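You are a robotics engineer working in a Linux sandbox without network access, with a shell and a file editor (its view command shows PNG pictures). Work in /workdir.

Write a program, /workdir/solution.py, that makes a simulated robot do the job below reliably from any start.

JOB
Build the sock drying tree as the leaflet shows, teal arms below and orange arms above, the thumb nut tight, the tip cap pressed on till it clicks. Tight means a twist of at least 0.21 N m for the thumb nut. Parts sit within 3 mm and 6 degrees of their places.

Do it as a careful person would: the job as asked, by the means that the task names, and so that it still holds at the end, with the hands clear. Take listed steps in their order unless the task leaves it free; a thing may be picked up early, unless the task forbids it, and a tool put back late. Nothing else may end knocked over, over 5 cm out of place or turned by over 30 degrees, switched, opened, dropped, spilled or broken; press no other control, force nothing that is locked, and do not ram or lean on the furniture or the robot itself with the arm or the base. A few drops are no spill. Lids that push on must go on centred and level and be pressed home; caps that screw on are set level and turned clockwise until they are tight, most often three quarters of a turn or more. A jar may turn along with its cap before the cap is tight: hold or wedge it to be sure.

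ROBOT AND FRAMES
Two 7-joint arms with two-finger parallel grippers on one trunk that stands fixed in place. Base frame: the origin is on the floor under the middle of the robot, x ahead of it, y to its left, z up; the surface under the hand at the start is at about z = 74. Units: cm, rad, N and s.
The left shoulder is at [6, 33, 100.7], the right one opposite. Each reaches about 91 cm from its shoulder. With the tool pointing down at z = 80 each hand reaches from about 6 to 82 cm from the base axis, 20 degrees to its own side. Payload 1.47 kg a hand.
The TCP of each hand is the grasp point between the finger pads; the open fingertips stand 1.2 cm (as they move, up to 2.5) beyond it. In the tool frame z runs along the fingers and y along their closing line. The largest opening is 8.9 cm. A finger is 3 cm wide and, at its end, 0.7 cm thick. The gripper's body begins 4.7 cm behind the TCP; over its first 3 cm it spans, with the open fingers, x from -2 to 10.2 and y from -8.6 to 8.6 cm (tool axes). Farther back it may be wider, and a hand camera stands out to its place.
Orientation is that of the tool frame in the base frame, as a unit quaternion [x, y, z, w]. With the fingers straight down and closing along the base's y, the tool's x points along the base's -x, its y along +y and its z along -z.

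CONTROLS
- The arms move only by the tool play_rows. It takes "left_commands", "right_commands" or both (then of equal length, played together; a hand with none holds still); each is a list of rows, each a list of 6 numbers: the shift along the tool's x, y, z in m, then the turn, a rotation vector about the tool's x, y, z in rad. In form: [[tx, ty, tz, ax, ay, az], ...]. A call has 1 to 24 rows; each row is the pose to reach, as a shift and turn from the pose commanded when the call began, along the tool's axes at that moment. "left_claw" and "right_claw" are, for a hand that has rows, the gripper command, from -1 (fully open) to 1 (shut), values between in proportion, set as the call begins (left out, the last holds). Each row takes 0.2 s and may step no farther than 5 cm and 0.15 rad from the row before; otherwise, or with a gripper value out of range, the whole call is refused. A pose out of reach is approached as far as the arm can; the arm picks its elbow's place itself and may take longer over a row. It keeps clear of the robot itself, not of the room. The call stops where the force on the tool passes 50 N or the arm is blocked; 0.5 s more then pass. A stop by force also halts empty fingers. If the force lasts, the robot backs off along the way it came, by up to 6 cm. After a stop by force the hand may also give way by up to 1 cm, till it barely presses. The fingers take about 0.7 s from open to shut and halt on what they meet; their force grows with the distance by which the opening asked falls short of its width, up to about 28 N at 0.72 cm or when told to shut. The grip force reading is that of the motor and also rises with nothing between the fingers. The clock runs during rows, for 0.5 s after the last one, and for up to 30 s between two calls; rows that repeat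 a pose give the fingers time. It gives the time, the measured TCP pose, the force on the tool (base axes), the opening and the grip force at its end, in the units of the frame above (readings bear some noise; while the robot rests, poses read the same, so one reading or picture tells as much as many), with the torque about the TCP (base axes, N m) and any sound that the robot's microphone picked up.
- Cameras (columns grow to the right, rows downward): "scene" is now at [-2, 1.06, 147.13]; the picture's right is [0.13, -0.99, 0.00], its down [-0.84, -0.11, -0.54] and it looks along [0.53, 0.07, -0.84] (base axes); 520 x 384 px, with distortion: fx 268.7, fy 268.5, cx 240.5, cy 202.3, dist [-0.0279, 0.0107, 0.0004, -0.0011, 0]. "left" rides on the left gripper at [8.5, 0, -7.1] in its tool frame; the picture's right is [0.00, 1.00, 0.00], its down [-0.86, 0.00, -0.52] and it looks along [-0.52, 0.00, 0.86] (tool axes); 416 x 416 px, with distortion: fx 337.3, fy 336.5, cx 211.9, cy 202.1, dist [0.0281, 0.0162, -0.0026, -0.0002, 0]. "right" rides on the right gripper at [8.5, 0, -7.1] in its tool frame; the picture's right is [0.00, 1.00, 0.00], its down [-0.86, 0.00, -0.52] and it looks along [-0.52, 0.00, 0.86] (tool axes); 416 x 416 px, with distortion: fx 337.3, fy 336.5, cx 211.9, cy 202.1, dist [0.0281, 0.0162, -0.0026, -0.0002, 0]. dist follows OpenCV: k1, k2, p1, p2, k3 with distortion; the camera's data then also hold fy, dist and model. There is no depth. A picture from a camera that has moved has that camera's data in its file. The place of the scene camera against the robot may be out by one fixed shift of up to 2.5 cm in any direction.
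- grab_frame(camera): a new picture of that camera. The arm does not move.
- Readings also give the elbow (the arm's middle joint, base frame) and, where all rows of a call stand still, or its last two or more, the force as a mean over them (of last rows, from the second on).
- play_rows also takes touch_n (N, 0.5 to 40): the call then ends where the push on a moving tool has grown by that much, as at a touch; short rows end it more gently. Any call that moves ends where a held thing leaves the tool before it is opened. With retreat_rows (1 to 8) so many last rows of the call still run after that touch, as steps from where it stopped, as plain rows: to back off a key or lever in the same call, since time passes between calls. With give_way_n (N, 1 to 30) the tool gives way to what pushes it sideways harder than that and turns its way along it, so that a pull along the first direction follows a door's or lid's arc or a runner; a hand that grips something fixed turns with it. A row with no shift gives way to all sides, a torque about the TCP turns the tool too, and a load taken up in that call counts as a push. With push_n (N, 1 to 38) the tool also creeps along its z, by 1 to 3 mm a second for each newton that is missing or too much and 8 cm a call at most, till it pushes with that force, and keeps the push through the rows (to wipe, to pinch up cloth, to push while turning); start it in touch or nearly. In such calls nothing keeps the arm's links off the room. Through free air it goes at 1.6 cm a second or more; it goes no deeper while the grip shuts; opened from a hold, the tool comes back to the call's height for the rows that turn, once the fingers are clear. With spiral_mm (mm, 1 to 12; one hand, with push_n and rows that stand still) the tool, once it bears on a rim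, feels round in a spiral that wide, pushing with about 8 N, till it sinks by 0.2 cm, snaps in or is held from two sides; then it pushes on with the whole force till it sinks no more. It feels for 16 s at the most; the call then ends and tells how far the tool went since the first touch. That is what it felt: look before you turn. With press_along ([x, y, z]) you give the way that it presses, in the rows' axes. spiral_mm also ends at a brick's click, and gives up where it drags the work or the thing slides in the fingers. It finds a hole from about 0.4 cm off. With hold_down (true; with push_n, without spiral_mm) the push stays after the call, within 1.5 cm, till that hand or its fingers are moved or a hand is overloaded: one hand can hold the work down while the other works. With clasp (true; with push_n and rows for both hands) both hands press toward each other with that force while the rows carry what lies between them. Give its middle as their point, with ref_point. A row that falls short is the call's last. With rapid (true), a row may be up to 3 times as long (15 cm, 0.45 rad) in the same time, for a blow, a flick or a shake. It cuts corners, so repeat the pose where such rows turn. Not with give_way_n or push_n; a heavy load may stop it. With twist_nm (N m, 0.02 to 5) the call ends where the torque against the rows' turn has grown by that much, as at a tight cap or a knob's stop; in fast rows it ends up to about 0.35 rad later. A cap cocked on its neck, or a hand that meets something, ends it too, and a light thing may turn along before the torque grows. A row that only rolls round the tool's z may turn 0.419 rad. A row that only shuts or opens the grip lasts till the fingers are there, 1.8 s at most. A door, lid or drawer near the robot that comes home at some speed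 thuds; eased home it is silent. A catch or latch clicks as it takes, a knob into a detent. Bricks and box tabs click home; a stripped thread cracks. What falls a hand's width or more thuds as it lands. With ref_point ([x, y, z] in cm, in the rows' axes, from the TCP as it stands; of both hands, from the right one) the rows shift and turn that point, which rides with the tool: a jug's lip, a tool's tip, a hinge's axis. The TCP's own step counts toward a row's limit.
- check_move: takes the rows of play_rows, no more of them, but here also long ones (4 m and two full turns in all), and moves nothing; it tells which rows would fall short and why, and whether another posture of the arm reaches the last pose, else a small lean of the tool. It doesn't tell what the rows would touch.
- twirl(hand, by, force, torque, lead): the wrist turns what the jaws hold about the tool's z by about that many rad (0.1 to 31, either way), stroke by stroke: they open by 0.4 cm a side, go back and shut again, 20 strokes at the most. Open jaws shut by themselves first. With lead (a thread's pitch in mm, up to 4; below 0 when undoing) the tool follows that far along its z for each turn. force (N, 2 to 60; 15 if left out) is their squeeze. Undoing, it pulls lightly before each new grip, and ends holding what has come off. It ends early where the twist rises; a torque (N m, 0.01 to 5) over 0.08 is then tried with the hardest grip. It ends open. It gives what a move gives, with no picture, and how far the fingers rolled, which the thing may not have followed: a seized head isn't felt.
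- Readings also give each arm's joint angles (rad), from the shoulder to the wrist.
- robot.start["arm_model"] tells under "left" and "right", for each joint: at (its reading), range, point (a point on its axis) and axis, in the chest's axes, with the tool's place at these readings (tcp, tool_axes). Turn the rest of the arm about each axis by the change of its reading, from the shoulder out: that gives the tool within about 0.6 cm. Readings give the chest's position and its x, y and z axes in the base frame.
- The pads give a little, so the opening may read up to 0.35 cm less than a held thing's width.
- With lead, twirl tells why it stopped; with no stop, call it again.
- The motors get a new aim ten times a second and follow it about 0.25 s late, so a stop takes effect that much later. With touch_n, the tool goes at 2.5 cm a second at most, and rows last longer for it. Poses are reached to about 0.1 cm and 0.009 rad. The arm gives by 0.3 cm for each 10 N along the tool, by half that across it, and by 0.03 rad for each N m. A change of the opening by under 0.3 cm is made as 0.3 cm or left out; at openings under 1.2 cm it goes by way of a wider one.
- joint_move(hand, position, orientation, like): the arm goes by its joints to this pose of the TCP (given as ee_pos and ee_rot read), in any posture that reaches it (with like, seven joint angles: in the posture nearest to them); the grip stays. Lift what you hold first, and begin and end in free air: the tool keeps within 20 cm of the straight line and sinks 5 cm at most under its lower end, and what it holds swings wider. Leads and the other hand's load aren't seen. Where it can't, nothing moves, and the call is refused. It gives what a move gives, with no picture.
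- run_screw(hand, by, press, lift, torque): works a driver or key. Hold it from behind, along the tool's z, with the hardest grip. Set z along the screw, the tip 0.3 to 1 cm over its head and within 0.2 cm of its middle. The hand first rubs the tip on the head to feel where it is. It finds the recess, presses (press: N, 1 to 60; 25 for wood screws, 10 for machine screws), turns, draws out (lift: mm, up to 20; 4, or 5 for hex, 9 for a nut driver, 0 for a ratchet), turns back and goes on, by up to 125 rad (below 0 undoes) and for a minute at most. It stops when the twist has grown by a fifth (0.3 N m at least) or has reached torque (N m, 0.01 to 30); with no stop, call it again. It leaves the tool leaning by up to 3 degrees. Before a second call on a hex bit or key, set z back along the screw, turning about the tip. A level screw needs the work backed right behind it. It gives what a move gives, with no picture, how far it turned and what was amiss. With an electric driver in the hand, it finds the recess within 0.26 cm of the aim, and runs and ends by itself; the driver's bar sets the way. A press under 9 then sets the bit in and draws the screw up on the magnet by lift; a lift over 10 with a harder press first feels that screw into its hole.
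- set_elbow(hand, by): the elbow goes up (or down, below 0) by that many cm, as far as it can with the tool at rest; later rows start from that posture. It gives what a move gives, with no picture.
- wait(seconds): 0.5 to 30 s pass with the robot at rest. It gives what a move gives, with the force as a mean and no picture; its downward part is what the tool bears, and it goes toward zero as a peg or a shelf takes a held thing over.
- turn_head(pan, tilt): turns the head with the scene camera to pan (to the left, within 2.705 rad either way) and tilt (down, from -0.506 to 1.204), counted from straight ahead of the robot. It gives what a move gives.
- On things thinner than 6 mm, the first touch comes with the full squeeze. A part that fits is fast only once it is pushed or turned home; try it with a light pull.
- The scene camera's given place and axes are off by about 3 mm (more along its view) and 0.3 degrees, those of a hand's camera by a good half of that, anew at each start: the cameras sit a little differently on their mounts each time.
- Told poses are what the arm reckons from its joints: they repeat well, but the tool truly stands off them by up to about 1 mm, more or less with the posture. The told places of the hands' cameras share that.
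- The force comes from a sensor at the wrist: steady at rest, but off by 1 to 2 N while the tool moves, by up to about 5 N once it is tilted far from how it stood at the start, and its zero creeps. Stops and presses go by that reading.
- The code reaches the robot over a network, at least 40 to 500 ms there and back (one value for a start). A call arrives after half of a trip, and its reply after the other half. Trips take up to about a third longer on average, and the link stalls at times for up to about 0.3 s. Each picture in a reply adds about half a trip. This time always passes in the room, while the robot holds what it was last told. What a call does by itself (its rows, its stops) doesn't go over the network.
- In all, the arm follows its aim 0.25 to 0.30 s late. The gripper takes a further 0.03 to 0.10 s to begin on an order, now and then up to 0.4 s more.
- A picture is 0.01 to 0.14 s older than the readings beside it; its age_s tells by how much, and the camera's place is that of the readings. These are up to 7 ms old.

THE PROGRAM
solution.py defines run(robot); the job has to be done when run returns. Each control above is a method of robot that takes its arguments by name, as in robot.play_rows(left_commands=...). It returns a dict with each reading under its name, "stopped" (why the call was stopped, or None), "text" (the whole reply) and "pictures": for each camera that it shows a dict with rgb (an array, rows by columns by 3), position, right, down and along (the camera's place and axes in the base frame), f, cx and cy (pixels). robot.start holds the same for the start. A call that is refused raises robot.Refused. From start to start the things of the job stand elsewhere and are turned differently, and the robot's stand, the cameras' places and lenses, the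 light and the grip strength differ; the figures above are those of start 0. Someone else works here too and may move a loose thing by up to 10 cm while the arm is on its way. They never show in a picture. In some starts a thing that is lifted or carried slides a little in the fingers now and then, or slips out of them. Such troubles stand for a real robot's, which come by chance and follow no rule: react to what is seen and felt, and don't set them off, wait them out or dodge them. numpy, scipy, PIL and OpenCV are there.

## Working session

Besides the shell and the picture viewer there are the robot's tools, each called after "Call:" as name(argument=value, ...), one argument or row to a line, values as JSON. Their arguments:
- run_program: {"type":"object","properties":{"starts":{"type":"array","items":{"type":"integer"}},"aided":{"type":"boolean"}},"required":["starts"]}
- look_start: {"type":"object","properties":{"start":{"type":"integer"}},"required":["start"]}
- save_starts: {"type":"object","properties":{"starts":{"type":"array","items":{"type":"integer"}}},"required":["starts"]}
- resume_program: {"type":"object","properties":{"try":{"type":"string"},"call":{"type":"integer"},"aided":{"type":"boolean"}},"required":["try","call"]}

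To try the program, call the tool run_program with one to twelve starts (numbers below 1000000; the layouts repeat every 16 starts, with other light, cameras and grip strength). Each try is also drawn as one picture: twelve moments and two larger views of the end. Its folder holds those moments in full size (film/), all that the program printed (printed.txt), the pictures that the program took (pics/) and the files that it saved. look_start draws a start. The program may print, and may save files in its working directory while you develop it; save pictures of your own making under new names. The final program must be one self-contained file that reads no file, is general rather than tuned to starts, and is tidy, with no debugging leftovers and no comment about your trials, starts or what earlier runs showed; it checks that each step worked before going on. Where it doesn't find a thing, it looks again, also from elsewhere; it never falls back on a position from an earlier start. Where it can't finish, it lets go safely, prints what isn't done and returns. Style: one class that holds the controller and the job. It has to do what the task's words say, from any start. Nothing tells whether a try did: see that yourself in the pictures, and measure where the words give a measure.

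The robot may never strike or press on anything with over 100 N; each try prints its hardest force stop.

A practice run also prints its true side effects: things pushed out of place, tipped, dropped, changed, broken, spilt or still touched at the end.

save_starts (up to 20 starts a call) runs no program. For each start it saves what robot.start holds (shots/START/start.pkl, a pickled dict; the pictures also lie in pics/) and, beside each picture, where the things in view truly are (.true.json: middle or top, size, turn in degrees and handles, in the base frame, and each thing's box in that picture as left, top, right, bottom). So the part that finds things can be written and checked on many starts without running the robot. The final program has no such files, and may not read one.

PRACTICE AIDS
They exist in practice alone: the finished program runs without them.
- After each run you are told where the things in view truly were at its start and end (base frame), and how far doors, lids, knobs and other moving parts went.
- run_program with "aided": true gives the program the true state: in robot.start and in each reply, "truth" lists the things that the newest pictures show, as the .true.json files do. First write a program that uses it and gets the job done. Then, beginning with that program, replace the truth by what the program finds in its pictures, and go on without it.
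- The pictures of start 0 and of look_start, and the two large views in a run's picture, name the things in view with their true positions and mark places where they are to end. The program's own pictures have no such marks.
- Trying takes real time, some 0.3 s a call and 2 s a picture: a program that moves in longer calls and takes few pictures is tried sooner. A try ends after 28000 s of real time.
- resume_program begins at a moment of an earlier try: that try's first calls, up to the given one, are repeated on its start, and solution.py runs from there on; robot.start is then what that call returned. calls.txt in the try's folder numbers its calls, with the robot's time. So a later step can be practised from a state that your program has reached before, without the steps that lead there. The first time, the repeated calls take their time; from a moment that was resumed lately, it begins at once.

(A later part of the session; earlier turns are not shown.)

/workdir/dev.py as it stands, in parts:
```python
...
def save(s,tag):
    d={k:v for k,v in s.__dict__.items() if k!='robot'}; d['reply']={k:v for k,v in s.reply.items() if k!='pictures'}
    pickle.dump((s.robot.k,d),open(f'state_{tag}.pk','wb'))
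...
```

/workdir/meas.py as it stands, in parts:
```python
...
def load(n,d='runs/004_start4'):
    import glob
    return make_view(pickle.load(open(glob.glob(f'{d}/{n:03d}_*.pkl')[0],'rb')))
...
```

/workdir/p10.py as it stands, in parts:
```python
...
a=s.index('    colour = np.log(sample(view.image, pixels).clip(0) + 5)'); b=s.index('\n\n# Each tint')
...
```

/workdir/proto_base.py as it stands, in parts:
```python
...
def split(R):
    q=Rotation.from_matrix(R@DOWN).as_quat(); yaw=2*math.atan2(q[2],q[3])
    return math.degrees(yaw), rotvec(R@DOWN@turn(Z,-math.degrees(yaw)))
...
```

View /workdir/runs/054_start122/film.png

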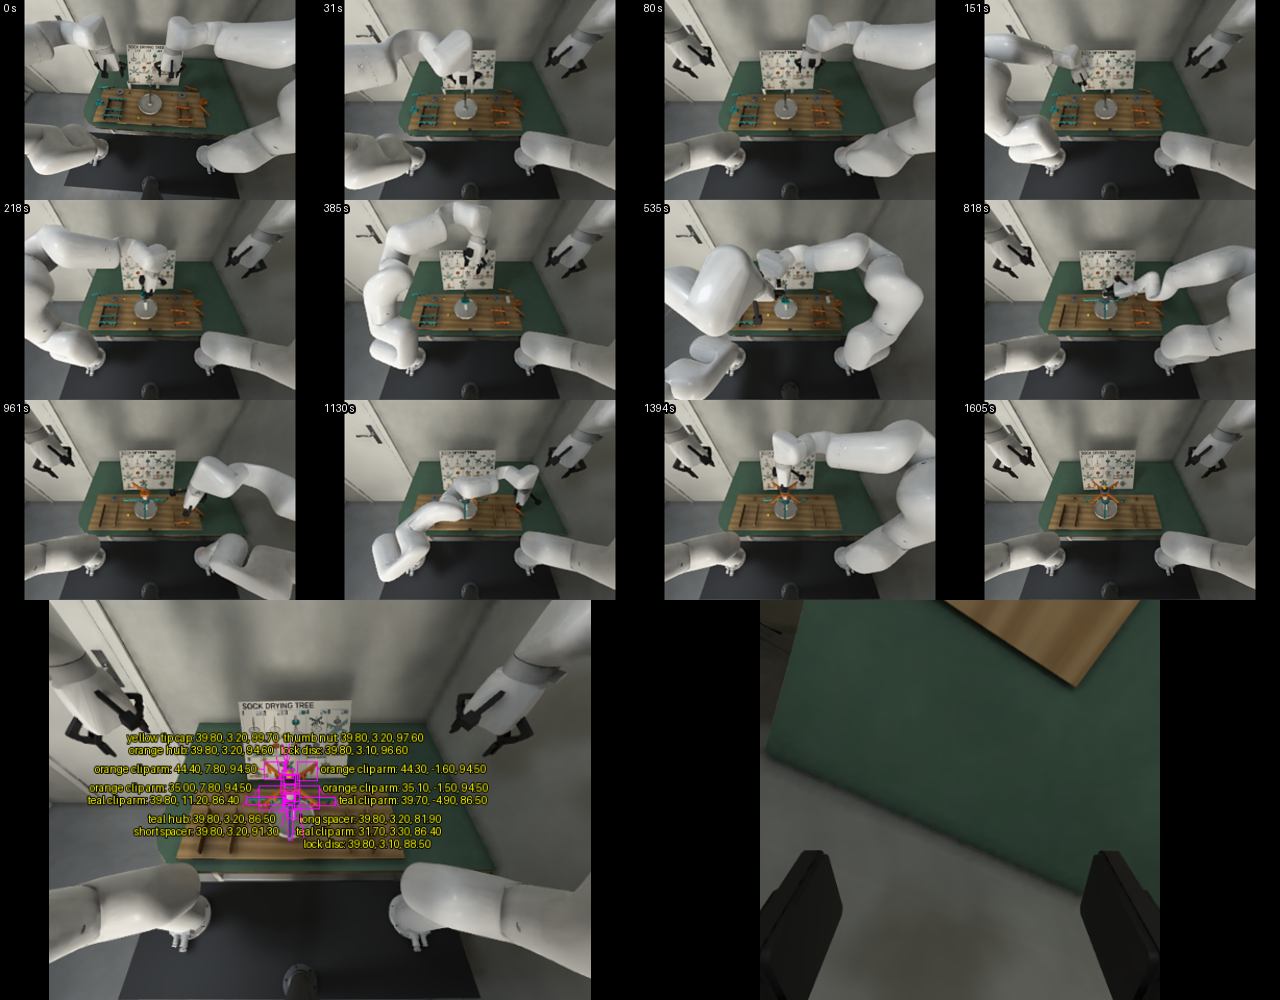

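View /workdir/runs/054_start135/film.png

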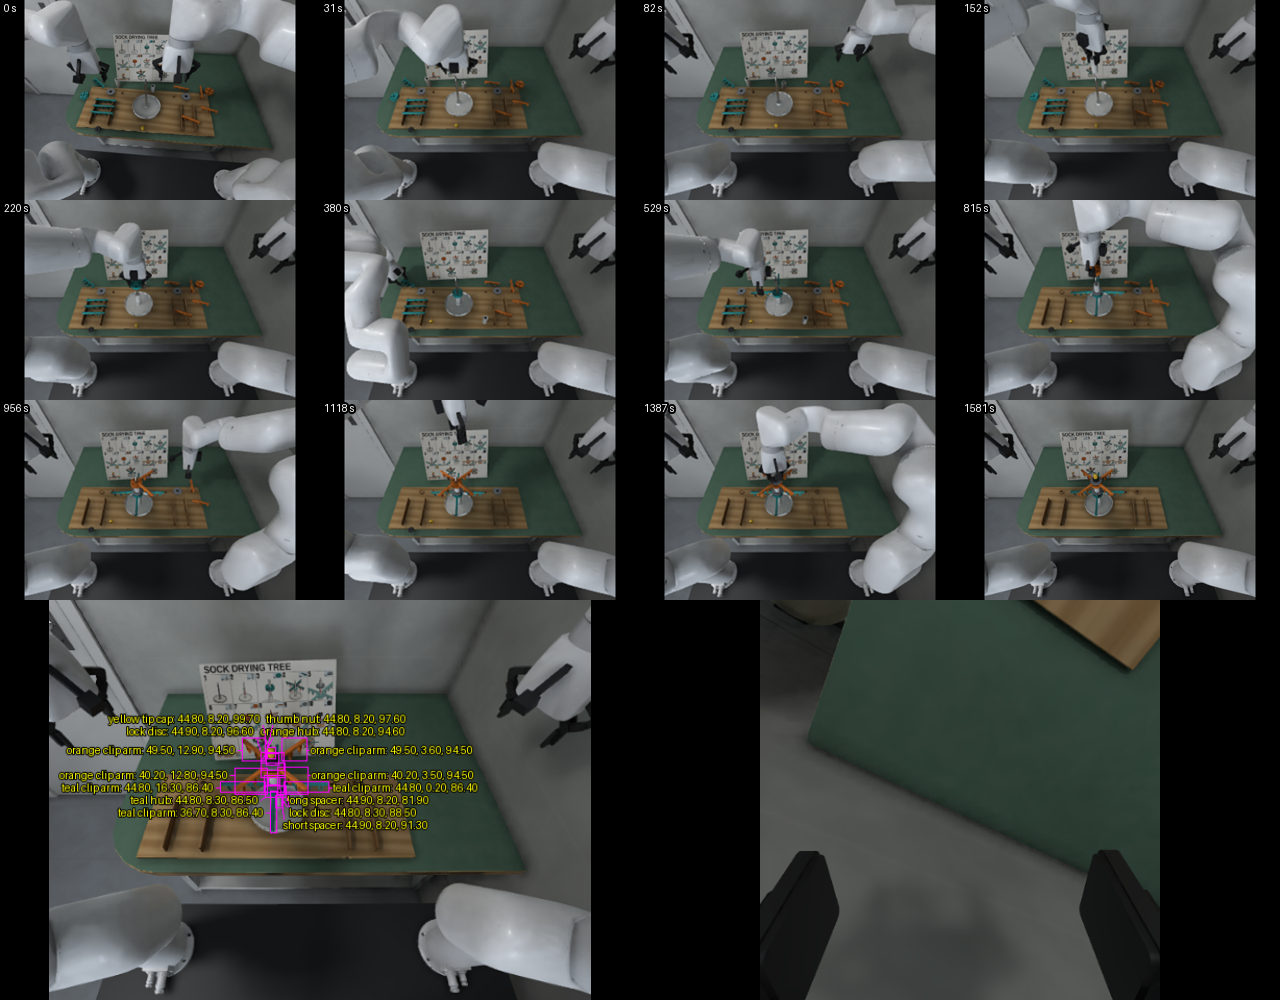

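```bash
cd /workdir && ls runs/054_start122/pics | tail -16; cat t82.py; python3 - <<'E'
import glob,json,numpy as np
from PIL import Image,ImageDraw
S=[120,121,122,123,128,129,130,131,132,133,134,135]
sheet=Image.new('RGB',(4*416,3*416))
for i,s in enumerate(S):
    fs=sorted(glob.glob(f'runs/054_start{s}/pics/*.png'))
    pick=None
    for f in fs[::-1]:
        j=json.load(open(f[:-4]+'.json'))
        j=j if 'along' in j else j.get('camera',j)
        if 'scene' not in f and j['along'][2]<-0.93 and j['position'][2]>120: pick=f;break
    print(s,len(fs),pick)
    im=Image.open(pick).convert('RGB'); ImageDraw.Draw(im).text((4,4),str(s),fill=(255,255,0))
    sheet.paste(im,(i%4*416,i//4*416))
sheet.save('v/a.png')
E
```

```text
852_left.json
852_left.png
855_left.json
855_left.png
868_right.json
868_right.png
876_right.json
876_right.png
883_right.json
883_right.png
886_right.json
886_right.png
889_right.json
889_right.png
900_right.json
900_right.png
from data import *
import sys
run=sys.argv[1]; ims=[]
for n in sys.argv[2:]:
    f=glob.glob(f'runs/{run}/pics/{int(n):03d}_*.png')[0]
    im=np.ascontiguousarray(cv2.imread(f)[::-1,::-1]); cv2.putText(im,f.split('/')[-1][:-4],(2,410),0,.6,(0,255,255),2); ims.append(im)
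sheet(ims,W=1700)
120 156 runs/054_start120/pics/057_right.png
121 139 runs/054_start121/pics/055_right.png
122 155 runs/054_start122/pics/057_right.png
123 142 runs/054_start123/pics/015_left.png
128 143 runs/054_start128/pics/056_right.png
129 133 runs/054_start129/pics/057_right.png
130 149 runs/054_start130/pics/015_left.png
131 167 runs/054_start131/pics/059_right.png
132 136 runs/054_start132/pics/053_right.png
133 157 runs/054_start133/pics/053_right.png
134 139 runs/054_start134/pics/057_right.png
135 141 runs/054_start135/pics/057_right.png
```

```bash
cd /workdir && python3 - <<'E'
import glob,json,numpy as np
from PIL import Image,ImageDraw
S=[120,121,122,123,128,129,130,131,132,133,134,135]
sheet=Image.new('RGB',(4*416,3*416))
for i,s in enumerate(S):
    fs=sorted(glob.glob(f'runs/054_start{s}/pics/*.png'),key=lambda f:int(f.split('/')[-1].split('_')[0]))
    c=[(json.load(open(f[:-4]+'.json'))['position'][2],f) for f in fs[-4:]]
    pick=max(c)[1]
    print(s,[round(a) for a,_ in c],pick)
    im=Image.open(pick).convert('RGB').rotate(180); ImageDraw.Draw(im).text((4,400),str(s),fill=(255,255,0))
    sheet.paste(im,(i%4*416,i//4*416))
sheet.save('v/a.png')
E
```

```text
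120 [113, 128, 128, 114] runs/054_start120/pics/882_left.png
121 [112, 123, 123, 114] runs/054_start121/pics/796_right.png
122 [110, 128, 128, 114] runs/054_start122/pics/889_right.png
123 [113, 128, 128, 114] runs/054_start123/pics/805_left.png
128 [113, 128, 128, 114] runs/054_start128/pics/814_left.png
129 [110, 128, 128, 114] runs/054_start129/pics/784_right.png
130 [113, 123, 123, 114] runs/054_start130/pics/852_right.png
131 [113, 128, 128, 114] runs/054_start131/pics/961_left.png
132 [113, 123, 123, 114] runs/054_start132/pics/788_left.png
133 [115, 123, 123, 114] runs/054_start133/pics/874_left.png
134 [113, 128, 128, 114] runs/054_start134/pics/877_right.png
135 [113, 123, 123, 114] runs/054_start135/pics/864_right.png
```

View /workdir/v/a.png

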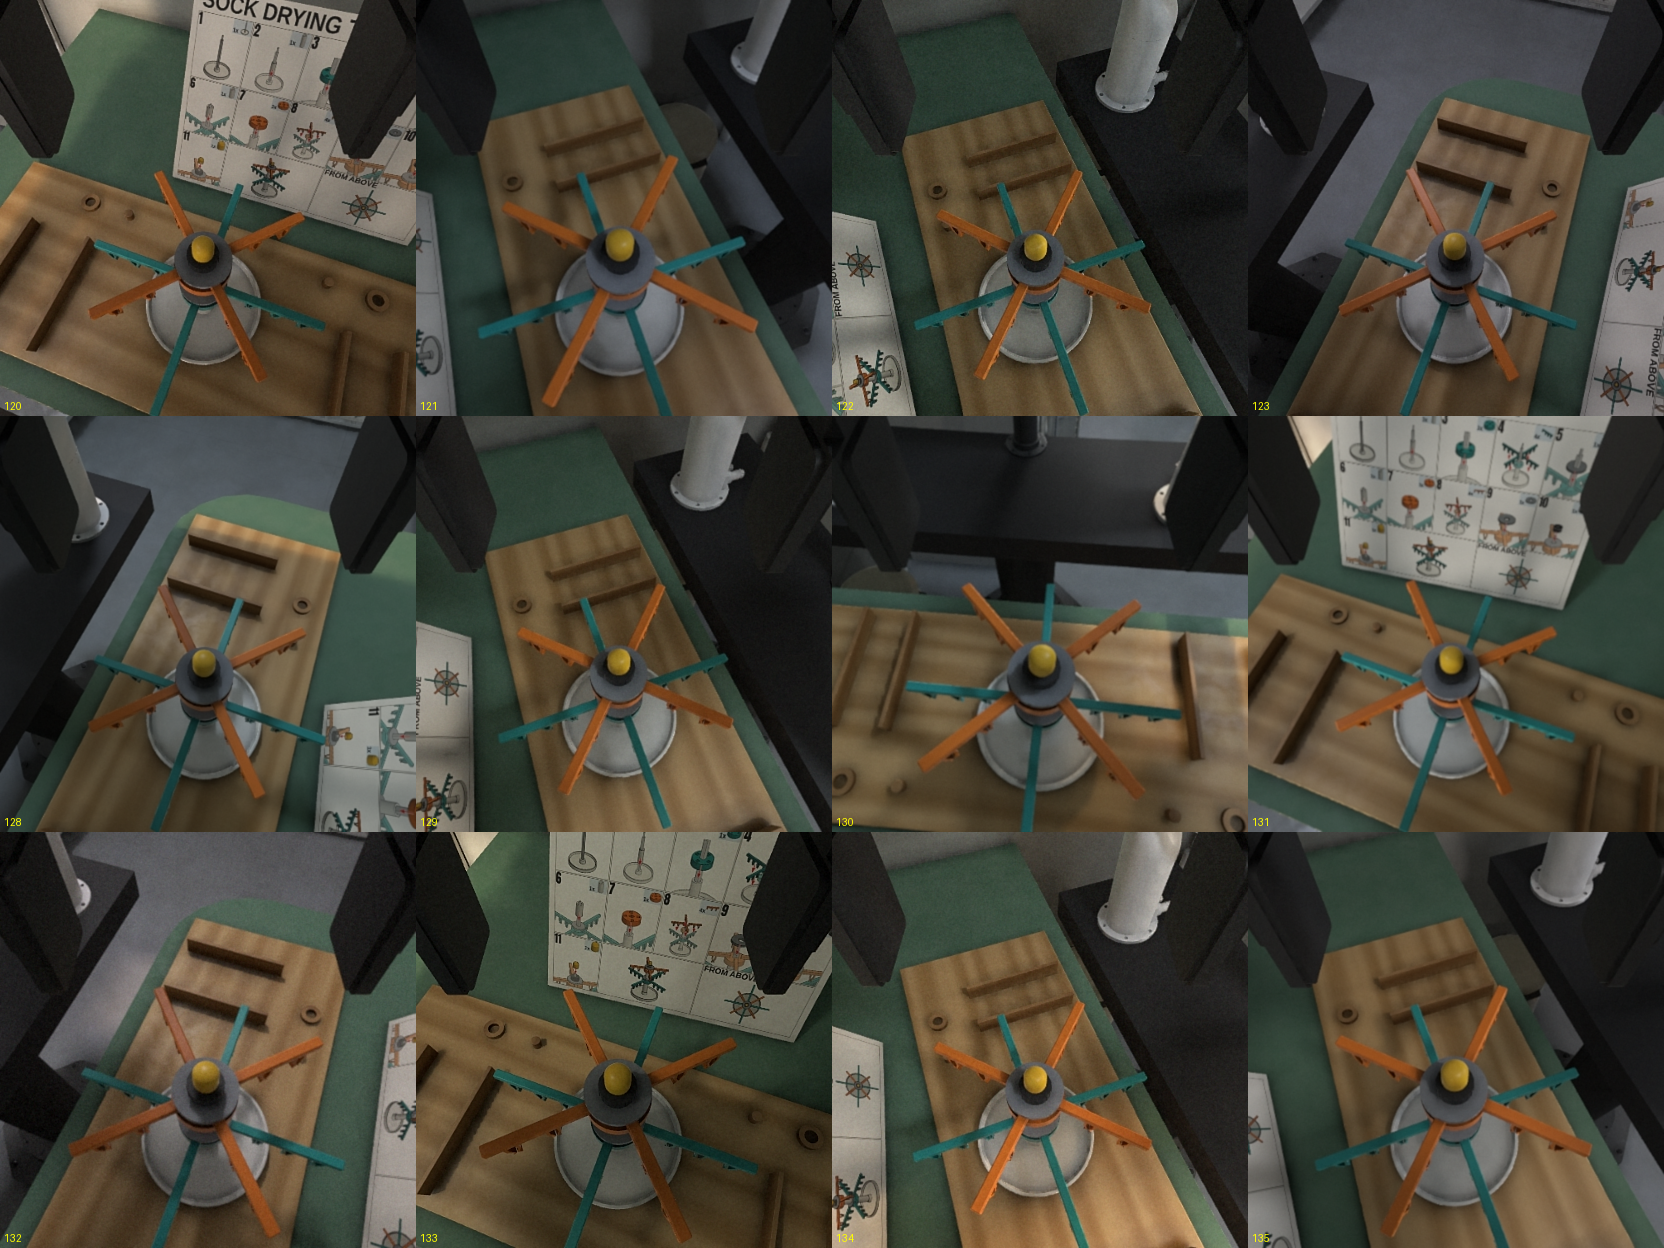

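Call:
run_program(
  starts=[140,141,142,143,136,137,138,139,156,157,158,159],
)

```text
start 140: the program ran to its end; ended at 2217 s after 1085 calls; force stops 0; side effects: none; picture: runs/055_start140/film.png
truly, at the start (base frame, cm): long spacer middle [60.7, 22.3, 77.7], turned -52.0 degrees; teal hub middle [60.6, 47.3, 75.5], turned 26.0 degrees; teal clip arm middle [31.3, 38.3, 77.5], turned -87.0 degrees; teal clip arm middle [36.8, 33.3, 77.5], turned 90.0 degrees; teal clip arm middle [41.3, 33.3, 77.5], turned 90.0 degrees; teal clip arm middle [46.0, 43.3, 76.9], turned -164.0 degrees; lock disc middle [54.3, 32.7, 76.3], turned -90.0 degrees; short spacer middle [57.5, -5.9, 77.7], turned 103.0 degrees; orange hub middle [44.9, -28.2, 76.0], turned -130.0 degrees; orange clip arm middle [36.6, -28.4, 76.9], turned 107.0 degrees; orange clip arm middle [31.7, -22.7, 77.3], turned -91.0 degrees; orange clip arm middle [48.0, -18.4, 75.7], turned -90.0 degrees; orange clip arm middle [61.9, -25.6, 75.7], turned -41.0 degrees; lock disc middle [54.3, -16.3, 76.3], turned -90.0 degrees; thumb nut middle [47.5, -7.0, 75.9], turned -60.0 degrees; yellow tip cap middle [39.6, -5.3, 76.2], turned 161.0 degrees
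truly, at the end (base frame, cm): long spacer middle [45.0, 8.3, 81.9], turned 42.0 degrees; teal hub middle [45.0, 8.3, 86.5], turned -2.0 degrees; teal clip arm middle [37.0, 8.6, 86.4], turned 178.0 degrees; teal clip arm middle [45.3, 16.3, 86.5], turned 89.0 degrees; teal clip arm middle [53.1, 7.8, 86.4], turned -3.0 degrees; teal clip arm middle [44.7, 0.2, 86.4], turned -93.0 degrees; lock disc middle [45.2, 8.2, 96.6], turned 169.0 degrees; short spacer middle [45.1, 8.3, 91.3], turned -111.0 degrees; orange hub middle [45.0, 8.2, 94.6], turned -3.0 degrees; orange clip arm middle [40.2, 3.7, 94.5], turned -136.0 degrees; orange clip arm middle [49.5, 3.4, 94.5], turned -47.0 degrees; orange clip arm middle [40.6, 13.0, 94.5], turned 133.0 degrees; orange clip arm middle [49.8, 12.7, 94.5], turned 44.0 degrees; lock disc middle [45.1, 8.3, 88.5], turned -20.0 degrees; thumb nut middle [45.1, 8.2, 97.6], turned 117.0 degrees; yellow tip cap middle [45.1, 8.2, 99.7], turned 158.0 degrees
The tree is built.

start 141: the program ran to its end; ended at 1678 s after 885 calls; force stops 0; side effects: none; picture: runs/055_start141/film.png
truly, at the start (base frame, cm): long spacer middle [57.6, 4.6, 75.4], turned 91.0 degrees; teal hub middle [51.2, 33.1, 75.7], turned 129.0 degrees; teal clip arm middle [27.3, 18.3, 77.5], turned 90.0 degrees; teal clip arm middle [31.8, 18.3, 77.5], turned 90.0 degrees; teal clip arm middle [38.0, 27.9, 77.3], turned 89.0 degrees; teal clip arm middle [40.8, 18.3, 77.5], turned 90.0 degrees; lock disc middle [49.3, 17.7, 76.3], turned -90.0 degrees; short spacer middle [57.8, -4.0, 75.4], turned -94.0 degrees; orange hub middle [56.8, -42.3, 75.4], turned 100.0 degrees; orange clip arm middle [45.4, -48.7, 75.7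], turned -133.0 degrees; orange clip arm middle [27.0, -30.3, 77.5], turned -67.0 degrees; orange clip arm middle [31.5, -38.2, 76.9], turned -176.0 degrees; orange clip arm middle [40.3, -35.1, 77.5], turned 102.0 degrees; lock disc middle [49.3, -31.3, 76.3], turned -90.0 degrees; thumb nut middle [39.6, -19.2, 75.9], turned 65.0 degrees; yellow tip cap middle [44.7, -22.6, 76.2], turned -178.0 degrees
truly, at the end (base frame, cm): long spacer middle [39.8, -6.8, 81.9], turned -104.0 degrees; teal hub middle [39.8, -6.8, 86.5], turned -180.0 degrees; teal clip arm middle [31.7, -6.9, 86.4], turned -179.0 degrees; teal clip arm middle [39.8, 1.3, 86.4], turned 90.0 degrees; teal clip arm middle [39.8, -14.9, 86.4], turned -90.0 degrees; teal clip arm middle [47.9, -6.9, 86.4], turned 0.0 degrees; lock disc middle [39.8, -6.8, 96.6], turned -175.0 degrees; short spacer middle [39.8, -6.9, 91.3], turned 135.0 degrees; orange hub middle [39.8, -6.9, 94.6], turned -179.0 degrees; orange clip arm middle [44.4, -2.2, 94.5], turned 45.0 degrees; orange clip arm middle [44.5, -11.5, 94.5], turned -44.0 degrees; orange clip arm middle [35.1, -2.2, 94.5], turned 134.0 degrees; orange clip arm middle [35.2, -11.5, 94.5], turned -135.0 degrees; lock disc middle [39.8, -6.8, 88.5], turned 90.0 degrees; thumb nut middle [39.8, -6.8, 97.6], turned 163.0 degrees; yellow tip cap middle [39.8, -6.8, 99.7], turned 136.0 degrees
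The tree is built.

start 142: the program ran to its end; ended at 1478 s after 791 calls; force stops 0; side effects: none; picture: runs/055_start142/film.png
truly, at the start (base frame, cm): long spacer middle [60.7, 11.2, 77.7], turned 154.0 degrees; teal hub middle [46.8, 49.3, 75.5], turned 173.0 degrees; teal clip arm middle [32.3, 33.3, 77.5], turned 90.0 degrees; teal clip arm middle [36.8, 33.3, 77.5], turned 90.0 degrees; teal clip arm middle [44.4, 37.1, 77.3], turned 133.0 degrees; teal clip arm middle [59.6, 49.7, 75.7], turned 97.0 degrees; lock disc middle [54.3, 32.7, 76.3], turned -90.0 degrees; short spacer middle [61.2, 3.5, 76.5], turned -137.0 degrees; orange hub middle [58.3, -30.1, 76.0], turned 70.0 degrees; orange clip arm middle [46.2, -31.6, 75.7], turned -13.0 degrees; orange clip arm middle [36.8, -15.3, 77.5], turned -90.0 degrees; orange clip arm middle [61.9, -13.5, 75.7], turned -94.0 degrees; orange clip arm middle [45.1, -16.6, 77.5], turned 80.0 degrees; lock disc middle [54.3, -16.3, 76.3], turned -90.0 degrees; thumb nut middle [35.6, 22.7, 75.9], turned 8.0 degrees; yellow tip cap middle [39.0, -3.5, 76.2], turned 37.0 degrees
truly, at the end (base frame, cm): long spacer middle [44.8, 8.1, 81.9], turned -83.0 degrees; teal hub middle [44.7, 8.1, 86.5], turned 0.0 degrees; teal clip arm middle [44.8, 16.2, 86.4], turned 89.0 degrees; teal clip arm middle [52.8, 8.1, 86.4], turned 0.0 degrees; teal clip arm middle [44.7, 0.0, 86.4], turned -90.0 degrees; teal clip arm middle [36.7, 8.2, 86.4], turned 180.0 degrees; lock disc middle [44.8, 8.2, 88.5], turned 14.0 degrees; short spacer middle [44.7, 8.2, 91.3], turned 180.0 degrees; orange hub middle [44.7, 8.2, 94.6], turned -90.0 degrees; orange clip arm middle [40.1, 12.8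, 94.5], turned 135.0 degrees; orange clip arm middle [49.4, 3.5, 94.5], turned -45.0 degrees; orange clip arm middle [49.4, 12.8, 94.5], turned 45.0 degrees; orange clip arm middle [40.1, 3.5, 94.5], turned -135.0 degrees; lock disc middle [44.8, 8.1, 96.6], turned -115.0 degrees; thumb nut middle [44.7, 8.2, 97.6], turned -122.0 degrees; yellow tip cap middle [44.7, 8.2, 99.7], turned 101.0 degrees
The tree is built.

start 143: the program ran to its end; ended at 1786 s after 882 calls; force stops 0; side effects: none; picture: runs/055_start143/film.png
truly, at the start (base frame, cm): long spacer middle [59.3, 26.9, 77.7], turned 41.0 degrees; teal hub middle [53.2, 31.3, 76.0], turned 0.0 degrees; teal clip arm middle [27.3, 23.3, 77.5], turned 90.0 degrees; teal clip arm middle [31.1, 32.3, 76.9], turned 5.0 degrees; teal clip arm middle [36.3, 23.3, 77.5], turned 90.0 degrees; teal clip arm middle [40.8, 23.3, 77.5], turned 90.0 degrees; lock disc middle [49.3, 22.7, 76.3], turned -90.0 degrees; short spacer middle [51.1, 1.0, 77.7], turned -177.0 degrees; orange hub middle [57.5, -33.5, 74.8], turned -97.0 degrees; orange clip arm middle [27.3, -25.3, 77.5], turned -90.0 degrees; orange clip arm middle [40.2, -34.6, 76.9], turned -167.0 degrees; orange clip arm middle [47.1, -42.6, 75.7], turned -11.0 degrees; orange clip arm middle [40.8, -25.3, 77.5], turned -90.0 degrees; lock disc middle [49.3, -26.3, 76.3], turned -90.0 degrees; thumb nut middle [37.5, -16.6, 75.9], turned 23.0 degrees; yellow tip cap middle [24.9, 3.8, 76.2], turned -94.0 degrees
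truly, at the end (base frame, cm): long spacer middle [39.7, -1.8, 81.9], turned 124.0 degrees; teal hub middle [39.7, -1.9, 86.5], turned 89.0 degrees; teal clip arm middle [31.7, -1.7, 86.4], turned 179.0 degrees; teal clip arm middle [39.6, -9.9, 86.5], turned -91.0 degrees; teal clip arm middle [39.9, 6.2, 86.4], turned 89.0 degrees; teal clip arm middle [47.8, -2.0, 86.4], turned -1.0 degrees; lock disc middle [39.7, -1.9, 96.6], turned -174.0 degrees; short spacer middle [39.8, -1.8, 91.3], turned 17.0 degrees; orange hub middle [39.7, -1.9, 94.6], turned -1.0 degrees; orange clip arm middle [44.3, -6.6, 94.5], turned -46.0 degrees; orange clip arm middle [34.9, -6.4, 94.5], turned -136.0 degrees; orange clip arm middle [35.1, 2.8, 94.5], turned 134.0 degrees; orange clip arm middle [44.4, 2.7, 94.5], turned 44.0 degrees; lock disc middle [39.8, -1.8, 88.5], turned -78.0 degrees; thumb nut middle [39.7, -1.8, 97.6], turned 118.0 degrees; yellow tip cap middle [39.7, -1.8, 99.7], turned -124.0 degrees
The tree is built.

start 136: the program ran to its end; ended at 1678 s after 723 calls; force stops 0; side effects: none; picture: runs/055_start136/film.png
truly, at the start (base frame, cm): long spacer middle [56.0, 19.1, 77.7], turned 140.0 degrees; teal hub middle [49.3, 36.7, 76.0], turned -90.0 degrees; teal clip arm middle [55.8, 30.2, 75.7], turned -102.0 degrees; teal clip arm middle [31.8, 28.3, 77.5], turned 90.0 degrees; teal clip arm middle [37.5, 47.1, 74.5], turned -169.0 degrees; teal clip arm middle [53.6, 45.0, 75.7], turned -162.0 degrees; lock disc middle [49.3, 27.7, 76.3], turned -90.0 degrees; short spacer middle [57.1, -6.4, 75.4], turned 97.0 degrees; orange hub middle [56.2, -33.4, 75.5], turned 119.0 degrees; orange clip arm middle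 [27.1, -21.5, 77.5], turned 89.0 degrees; orange clip arm middle [31.8, -20.4, 77.5], turned -90.0 degrees; orange clip arm middle [38.7, -33.3, 76.9], turned 157.0 degrees; orange clip arm middle [35.2, -21.8, 77.5], turned 77.0 degrees; lock disc middle [49.3, -21.3, 76.3], turned -90.0 degrees; thumb nut middle [30.3, 18.6, 75.9], turned -17.0 degrees; yellow tip cap middle [24.2, -11.8, 76.2], turned -123.0 degrees
truly, at the end (base frame, cm): long spacer middle [39.8, 3.2, 81.9], turned -116.0 degrees; teal hub middle [39.8, 3.3, 86.5], turned 0.0 degrees; teal clip arm middle [47.9, 3.3, 86.4], turned 0.0 degrees; teal clip arm middle [39.8, 11.3, 86.4], turned 90.0 degrees; teal clip arm middle [39.9, -4.8, 86.4], turned -90.0 degrees; teal clip arm middle [31.8, 3.2, 86.4], turned -180.0 degrees; lock disc middle [39.9, 3.2, 88.5], turned -90.0 degrees; short spacer middle [39.8, 3.2, 91.3], turned 9.0 degrees; orange hub middle [39.8, 3.2, 94.6], turned -179.0 degrees; orange clip arm middle [35.1, 7.8, 94.5], turned 136.0 degrees; orange clip arm middle [35.2, -1.5, 94.5], turned -134.0 degrees; orange clip arm middle [44.4, 7.9, 94.5], turned 45.0 degrees; orange clip arm middle [44.5, -1.4, 94.5], turned -45.0 degrees; lock disc middle [39.9, 3.3, 96.6], turned -114.0 degrees; thumb nut middle [39.8, 3.2, 97.6], turned 144.0 degrees; yellow tip cap middle [39.8, 3.2, 99.7], turned -108.0 degrees
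The tree is built.

start 137: the program ran to its end; ended at 1434 s after 728 calls; force stops 0; side effects: none; picture: runs/055_start137/film.png
truly, at the start (base frame, cm): long spacer middle [67.3, -9.2, 77.7], turned 179.0 degrees; teal hub middle [59.5, 40.4, 76.0], turned -5.0 degrees; teal clip arm middle [37.8, 28.3, 77.5], turned 111.0 degrees; teal clip arm middle [47.6, 41.1, 76.9], turned 148.0 degrees; teal clip arm middle [65.4, 43.8, 75.7], turned 90.0 degrees; teal clip arm middle [50.8, 28.3, 77.5], turned 90.0 degrees; lock disc middle [59.3, 27.7, 76.3], turned -90.0 degrees; short spacer middle [62.9, 11.9, 77.7], turned -99.0 degrees; orange hub middle [61.4, -28.5, 76.0], turned 8.0 degrees; orange clip arm middle [37.3, -20.3, 77.5], turned -90.0 degrees; orange clip arm middle [41.8, -20.3, 77.5], turned -90.0 degrees; orange clip arm middle [48.6, -28.0, 76.9], turned 170.0 degrees; orange clip arm middle [60.9, -39.7, 75.7], turned 5.0 degrees; lock disc middle [59.3, -21.3, 76.3], turned -90.0 degrees; thumb nut middle [35.6, -1.1, 75.9], turned 120.0 degrees; yellow tip cap middle [40.7, -11.1, 76.2], turned -76.0 degrees
truly, at the end (base frame, cm): long spacer middle [49.8, 3.3, 81.9], turned -27.0 degrees; teal hub middle [49.8, 3.2, 86.5], turned 0.0 degrees; teal clip arm middle [49.8, -4.8, 86.4], turned -90.0 degrees; teal clip arm middle [49.8, 11.3, 86.4], turned 90.0 degrees; teal clip arm middle [41.8, 3.2, 86.4], turned -180.0 degrees; teal clip arm middle [57.9, 3.2, 86.4], turned 0.0 degrees; lock disc middle [49.9, 3.1, 88.5], turned 13.0 degrees; short spacer middle [49.9, 3.1, 91.3], turned 126.0 degrees; orange hub middle [49.8, 3.2, 94.6], turned -179.0 degrees; orange clip arm middle [54.6,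 -1.4, 94.5], turned -44.0 degrees; orange clip arm middle [45.3, -1.5, 94.5], turned -134.0 degrees; orange clip arm middle [45.1, 7.8, 94.5], turned 136.0 degrees; orange clip arm middle [54.4, 7.9, 94.5], turned 46.0 degrees; lock disc middle [49.9, 3.1, 96.6], turned -115.0 degrees; thumb nut middle [49.8, 3.2, 97.6], turned -64.0 degrees; yellow tip cap middle [49.8, 3.2, 99.7], turned -136.0 degrees
The tree is built.

start 138: the program ran to its end; ended at 1923 s after 838 calls; force stops 0; side effects: none; picture: runs/055_start138/film.png
truly, at the start (base frame, cm): long spacer middle [55.4, 20.9, 77.7], turned 79.0 degrees; teal hub middle [38.8, 41.3, 76.0], turned 80.0 degrees; teal clip arm middle [27.3, 28.3, 77.5], turned 90.0 degrees; teal clip arm middle [31.8, 28.3, 77.5], turned 90.0 degrees; teal clip arm middle [52.2, 39.3, 76.9], turned 99.0 degrees; teal clip arm middle [40.8, 28.3, 77.5], turned 90.0 degrees; lock disc middle [49.3, 27.7, 76.3], turned -90.0 degrees; short spacer middle [57.0, -2.0, 75.4], turned 88.0 degrees; orange hub middle [45.0, -37.5, 75.6], turned 171.0 degrees; orange clip arm middle [36.5, -19.8, 77.5], turned -96.0 degrees; orange clip arm middle [56.5, -28.8, 75.7], turned -106.0 degrees; orange clip arm middle [36.0, -35.3, 76.8], turned -130.0 degrees; orange clip arm middle [27.3, -21.2, 77.5], turned 93.0 degrees; lock disc middle [49.3, -21.3, 76.3], turned -90.0 degrees; thumb nut middle [23.0, 0.0, 75.4], turned 146.0 degrees; yellow tip cap middle [28.4, 10.5, 76.2], turned -122.0 degrees
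truly, at the end (base frame, cm): long spacer middle [39.9, 3.2, 81.9], turned 175.0 degrees; teal hub middle [39.8, 3.2, 86.5], turned 90.0 degrees; teal clip arm middle [31.8, 3.2, 86.1], turned 180.0 degrees; teal clip arm middle [39.8, 11.2, 86.1], turned 90.0 degrees; teal clip arm middle [39.8, -4.8, 86.1], turned -90.0 degrees; teal clip arm middle [47.8, 3.2, 86.1], turned 0.0 degrees; lock disc middle [39.9, 3.2, 96.7], turned -90.0 degrees; short spacer middle [39.8, 3.3, 91.3], turned -76.0 degrees; orange hub middle [39.8, 3.2, 94.6], turned 1.0 degrees; orange clip arm middle [44.4, 7.9, 94.4], turned 46.0 degrees; orange clip arm middle [35.3, -1.5, 94.4], turned -134.0 degrees; orange clip arm middle [44.6, -1.3, 94.4], turned -44.0 degrees; orange clip arm middle [35.1, 7.7, 94.4], turned 136.0 degrees; lock disc middle [39.7, 3.3, 88.5], turned 74.0 degrees; thumb nut middle [22.9, 0.0, 75.4], turned 146.0 degrees; yellow tip cap middle [35.8, 28.4, 76.2], turned -32.0 degrees
Stopped: the thumb nut could not be fitted
Not done: thumb nut, tip cap, tightening the thumb nut

start 139: the program ran to its end; ended at 1541 s after 847 calls; force stops 0; side effects: none; picture: runs/055_start139/film.png
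truly, at the start (base frame, cm): long spacer middle [62.2, 20.0, 78.9], turned -2.0 degrees; teal hub middle [64.7, 44.2, 75.7], turned 24.0 degrees; teal clip arm middle [37.3, 33.3, 77.5], turned 90.0 degrees; teal clip arm middle [59.0, 51.2, 75.7], turned -10.0 degrees; teal clip arm middle [43.0, 46.1, 76.9], turned -161.0 degrees; teal clip arm middle [50.8, 33.3, 77.5], turned 90.0 degrees; lock disc middle [59.3, 32.7, 76.3], turned -90.0 degrees; short spacer middle [67.1, -5.3, 75.4], turned -90.0 degrees; orange hub middle [64.2, -26.4, 75.9], turned 12.0 degrees; orange clip arm middle [57.1, -33.2, 75.7], turned 164.0 degrees; orange clip arm middle [41.8, -15.3, 77.5], turned -90.0 degrees; orange clip arm middle [46.3, -15.3, 77.5], turned -90.0 degrees; orange clip arm middle [45.5, -23.4, 76.9], turned 14.0 degrees; lock disc middle [59.3, -16.3, 76.3], turned -90.0 degrees; thumb nut middle [37.5, -5.8, 75.9], turned 2.0 degrees; yellow tip cap middle [35.3, 9.6, 76.2], turned 80.0 degrees
truly, at the end (base frame, cm): long spacer middle [49.7, 8.2, 81.9], turned 107.0 degrees; teal hub middle [49.7, 8.2, 86.5], turned 0.0 degrees; teal clip arm middle [49.7, 16.2, 86.4], turned 90.0 degrees; teal clip arm middle [49.7, 0.1, 86.4], turned -90.0 degrees; teal clip arm middle [41.6, 8.2, 86.4], turned 180.0 degrees; teal clip arm middle [57.8, 8.2, 86.4], turned 0.0 degrees; lock disc middle [49.7, 8.2, 88.5], turned 15.0 degrees; short spacer middle [49.8, 8.1, 91.3], turned 179.0 degrees; orange hub middle [49.7, 8.2, 94.6], turned 91.0 degrees; orange clip arm middle [45.0, 12.8, 94.5], turned 136.0 degrees; orange clip arm middle [54.5, 3.6, 94.5], turned -44.0 degrees; orange clip arm middle [45.2, 3.4, 94.5], turned -134.0 degrees; orange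 clip arm middle [54.3, 12.9, 94.5], turned 46.0 degrees; lock disc middle [49.7, 8.3, 96.6], turned -84.0 degrees; thumb nut middle [49.7, 8.2, 97.6], turned -135.0 degrees; yellow tip cap middle [49.7, 8.2, 99.7], turned 12.0 degrees
The tree is built.

start 156: the program ran to its end; ended at 1637 s after 820 calls; force stops 0; side effects: none; picture: runs/055_start156/film.png
truly, at the start (base frame, cm): long spacer middle [60.7, 22.3, 77.7], turned -52.0 degrees; teal hub middle [60.6, 47.3, 75.5], turned 26.0 degrees; teal clip arm middle [31.3, 38.3, 77.5], turned -87.0 degrees; teal clip arm middle [36.8, 33.3, 77.5], turned 90.0 degrees; teal clip arm middle [41.3, 33.3, 77.5], turned 90.0 degrees; teal clip arm middle [46.0, 43.4, 76.9], turned -164.0 degrees; lock disc middle [54.3, 32.7, 76.3], turned -90.0 degrees; short spacer middle [57.5, -5.9, 77.7], turned 103.0 degrees; orange hub middle [44.9, -28.2, 76.0], turned -130.0 degrees; orange clip arm middle [36.6, -28.4, 76.9], turned 107.0 degrees; orange clip arm middle [31.7, -22.7, 77.3], turned -90.0 degrees; orange clip arm middle [48.0, -18.4, 75.7], turned -90.0 degrees; orange clip arm middle [62.0, -25.5, 75.7], turned -41.0 degrees; lock disc middle [54.3, -16.3, 76.3], turned -90.0 degrees; thumb nut middle [47.5, -7.0, 75.9], turned -60.0 degrees; yellow tip cap middle [39.6, -5.3, 76.2], turned 161.0 degrees
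truly, at the end (base frame, cm): long spacer middle [44.9, 8.2, 81.9], turned 48.0 degrees; teal hub middle [44.8, 8.2, 86.5], turned 0.0 degrees; teal clip arm middle [36.7, 8.2, 86.4], turned -180.0 degrees; teal clip arm middle [44.8, 16.3, 86.4], turned 90.0 degrees; teal clip arm middle [52.9, 8.2, 86.4], turned 0.0 degrees; teal clip arm middle [44.8, 0.1, 86.4], turned -90.0 degrees; lock disc middle [44.9, 8.2, 96.6], turned -100.0 degrees; short spacer middle [44.8, 8.2, 91.3], turned -109.0 degrees; orange hub middle [44.8, 8.2, 94.6], turned 1.0 degrees; orange clip arm middle [40.2, 3.5, 94.5], turned -134.0 degrees; orange clip arm middle [49.4, 3.6, 94.5], turned -45.0 degrees; orange clip arm middle [40.1, 12.8, 94.5], turned 135.0 degrees; orange clip arm middle [49.5, 12.8, 94.5], turned 44.0 degrees; lock disc middle [44.9, 8.2, 88.5], turned -76.0 degrees; thumb nut middle [44.8, 8.2, 97.6], turned 97.0 degrees; yellow tip cap middle [44.8, 8.2, 99.7], turned 101.0 degrees
The tree is built.

start 157: the program ran to its end; ended at 1640 s after 821 calls; force stops 0; side effects: none; picture: runs/055_start157/film.png
truly, at the start (base frame, cm): long spacer middle [57.6, 4.6, 75.4], turned 91.0 degrees; teal hub middle [51.2, 33.0, 75.7], turned 129.0 degrees; teal clip arm middle [27.3, 18.3, 77.5], turned 90.0 degrees; teal clip arm middle [31.8, 18.3, 77.5], turned 90.0 degrees; teal clip arm middle [38.0, 27.9, 77.3], turned 89.0 degrees; teal clip arm middle [40.8, 18.3, 77.5], turned 90.0 degrees; lock disc middle [49.3, 17.7, 76.3], turned -90.0 degrees; short spacer middle [57.8, -4.0, 75.4], turned -94.0 degrees; orange hub middle [56.7, -42.3, 75.4], turned 100.0 degrees; orange clip arm middle [45.4, -48.7, 75.7],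 turned -133.0 degrees; orange clip arm middle [26.9, -30.3, 77.5], turned -68.0 degrees; orange clip arm middle [31.5, -38.2, 76.9], turned -176.0 degrees; orange clip arm middle [40.3, -35.1, 77.5], turned 102.0 degrees; lock disc middle [49.3, -31.3, 76.3], turned -90.0 degrees; thumb nut middle [39.6, -19.2, 75.9], turned 64.0 degrees; yellow tip cap middle [44.7, -22.6, 76.2], turned -179.0 degrees
truly, at the end (base frame, cm): long spacer middle [39.9, -6.7, 81.9], turned -104.0 degrees; teal hub middle [39.8, -6.8, 86.5], turned -180.0 degrees; teal clip arm middle [31.7, -6.8, 86.4], turned -180.0 degrees; teal clip arm middle [39.8, 1.3, 86.4], turned 90.0 degrees; teal clip arm middle [39.8, -14.9, 86.4], turned -90.0 degrees; teal clip arm middle [47.9, -6.8, 86.4], turned 0.0 degrees; lock disc middle [39.8, -6.8, 88.5], turned 17.0 degrees; short spacer middle [39.9, -6.7, 91.3], turned 134.0 degrees; orange hub middle [39.9, -6.8, 94.6], turned -179.0 degrees; orange clip arm middle [44.4, -2.0, 94.5], turned 46.0 degrees; orange clip arm middle [44.6, -11.3, 94.5], turned -44.0 degrees; orange clip arm middle [35.1, -2.2, 94.5], turned 136.0 degrees; orange clip arm middle [35.3, -11.5, 94.5], turned -134.0 degrees; lock disc middle [39.9, -6.8, 96.6], turned -8.0 degrees; thumb nut middle [39.8, -6.8, 97.6], turned -171.0 degrees; yellow tip cap middle [39.8, -6.8, 99.7], turned 138.0 degrees
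The tree is built.

start 158: the program ran to its end; ended at 1793 s after 874 calls; force stops 0; side effects: none; picture: runs/055_start158/film.png
truly, at the start (base frame, cm): long spacer middle [60.7, 11.2, 77.7], turned 154.0 degrees; teal hub middle [46.8, 49.3, 75.5], turned 173.0 degrees; teal clip arm middle [32.3, 33.3, 77.5], turned 90.0 degrees; teal clip arm middle [36.8, 33.3, 77.5], turned 90.0 degrees; teal clip arm middle [44.4, 37.1, 77.3], turned 133.0 degrees; teal clip arm middle [59.6, 49.7, 75.7], turned 97.0 degrees; lock disc middle [54.3, 32.7, 76.3], turned -90.0 degrees; short spacer middle [61.2, 3.5, 76.5], turned -137.0 degrees; orange hub middle [58.3, -30.1, 76.0], turned 70.0 degrees; orange clip arm middle [46.2, -31.6, 75.7], turned -13.0 degrees; orange clip arm middle [36.8, -15.3, 77.5], turned -90.0 degrees; orange clip arm middle [61.9, -13.5, 75.7], turned -94.0 degrees; orange clip arm middle [45.1, -16.6, 77.5], turned 80.0 degrees; lock disc middle [54.3, -16.3, 76.3], turned -90.0 degrees; thumb nut middle [35.6, 22.7, 75.9], turned 8.0 degrees; yellow tip cap middle [39.0, -3.5, 76.2], turned 37.0 degrees
truly, at the end (base frame, cm): long spacer middle [44.4, 8.3, 81.9], turned 41.0 degrees; teal hub middle [44.3, 8.2, 86.5], turned 176.0 degrees; teal clip arm middle [45.0, 16.3, 86.4], turned 86.0 degrees; teal clip arm middle [52.4, 7.6, 86.4], turned -4.0 degrees; teal clip arm middle [43.7, 0.2, 86.4], turned -94.0 degrees; teal clip arm middle [36.3, 8.9, 86.4], turned 176.0 degrees; lock disc middle [44.3, 8.2, 88.5], turned 10.0 degrees; short spacer middle [44.3, 8.2, 91.3], turned 178.0 degrees; orange hub middle [44.3, 8.2, 94.6], turned -94.0 degrees; orange clip arm middle [40.0, 13.2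, 94.5], turned 131.0 degrees; orange clip arm middle [48.7, 3.3, 94.5], turned -49.0 degrees; orange clip arm middle [49.3, 12.5, 94.5], turned 41.0 degrees; orange clip arm middle [39.4, 3.9, 94.5], turned -139.0 degrees; lock disc middle [44.3, 8.2, 96.6], turned -25.0 degrees; thumb nut middle [44.3, 8.2, 97.6], turned -144.0 degrees; yellow tip cap middle [44.3, 8.2, 99.7], turned 109.0 degrees
The tree is built.

start 159: the program ran to its end; ended at 1582 s after 874 calls; force stops 0; side effects: none; picture: runs/055_start159/film.png
truly, at the start (base frame, cm): long spacer middle [59.3, 26.9, 77.7], turned 41.0 degrees; teal hub middle [53.2, 31.3, 76.0], turned 0.0 degrees; teal clip arm middle [27.3, 23.3, 77.5], turned 90.0 degrees; teal clip arm middle [31.1, 32.3, 76.9], turned 5.0 degrees; teal clip arm middle [36.3, 23.3, 77.5], turned 90.0 degrees; teal clip arm middle [40.8, 23.3, 77.5], turned 90.0 degrees; lock disc middle [49.3, 22.7, 76.3], turned -90.0 degrees; short spacer middle [51.1, 1.0, 77.7], turned -177.0 degrees; orange hub middle [57.5, -33.5, 74.8], turned -97.0 degrees; orange clip arm middle [27.3, -25.3, 77.5], turned -90.0 degrees; orange clip arm middle [40.2, -34.6, 76.9], turned -167.0 degrees; orange clip arm middle [47.1, -42.6, 75.7], turned -11.0 degrees; orange clip arm middle [40.8, -25.3, 77.5], turned -90.0 degrees; lock disc middle [49.3, -26.3, 76.3], turned -90.0 degrees; thumb nut middle [37.5, -16.6, 75.9], turned 23.0 degrees; yellow tip cap middle [24.9, 3.8, 76.2], turned -94.0 degrees
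truly, at the end (base frame, cm): long spacer middle [39.7, -1.8, 81.9], turned 136.0 degrees; teal hub middle [39.8, -1.8, 86.5], turned 89.0 degrees; teal clip arm middle [31.7, -1.6, 86.5], turned 179.0 degrees; teal clip arm middle [39.6, -9.9, 86.4], turned -91.0 degrees; teal clip arm middle [39.9, 6.3, 86.4], turned 89.0 degrees; teal clip arm middle [47.8, -1.8, 86.4], turned 0.0 degrees; lock disc middle [39.8, -1.7, 96.6], turned -175.0 degrees; short spacer middle [39.8, -1.8, 91.3], turned 17.0 degrees; orange hub middle [39.8, -1.8, 94.6], turned 2.0 degrees; orange clip arm middle [44.4, -6.5, 94.5], turned -46.0 degrees; orange clip arm middle [35.2, -6.4, 94.5], turned -136.0 degrees; orange clip arm middle [35.2, 2.8, 94.5], turned 134.0 degrees; orange clip arm middle [44.4, 2.8, 94.5], turned 44.0 degrees; lock disc middle [39.8, -1.8, 88.5], turned 73.0 degrees; thumb nut middle [39.8, -1.8, 97.6], turned 157.0 degrees; yellow tip cap middle [39.8, -1.8, 99.7], turned -124.0 degrees
The tree is built.
```

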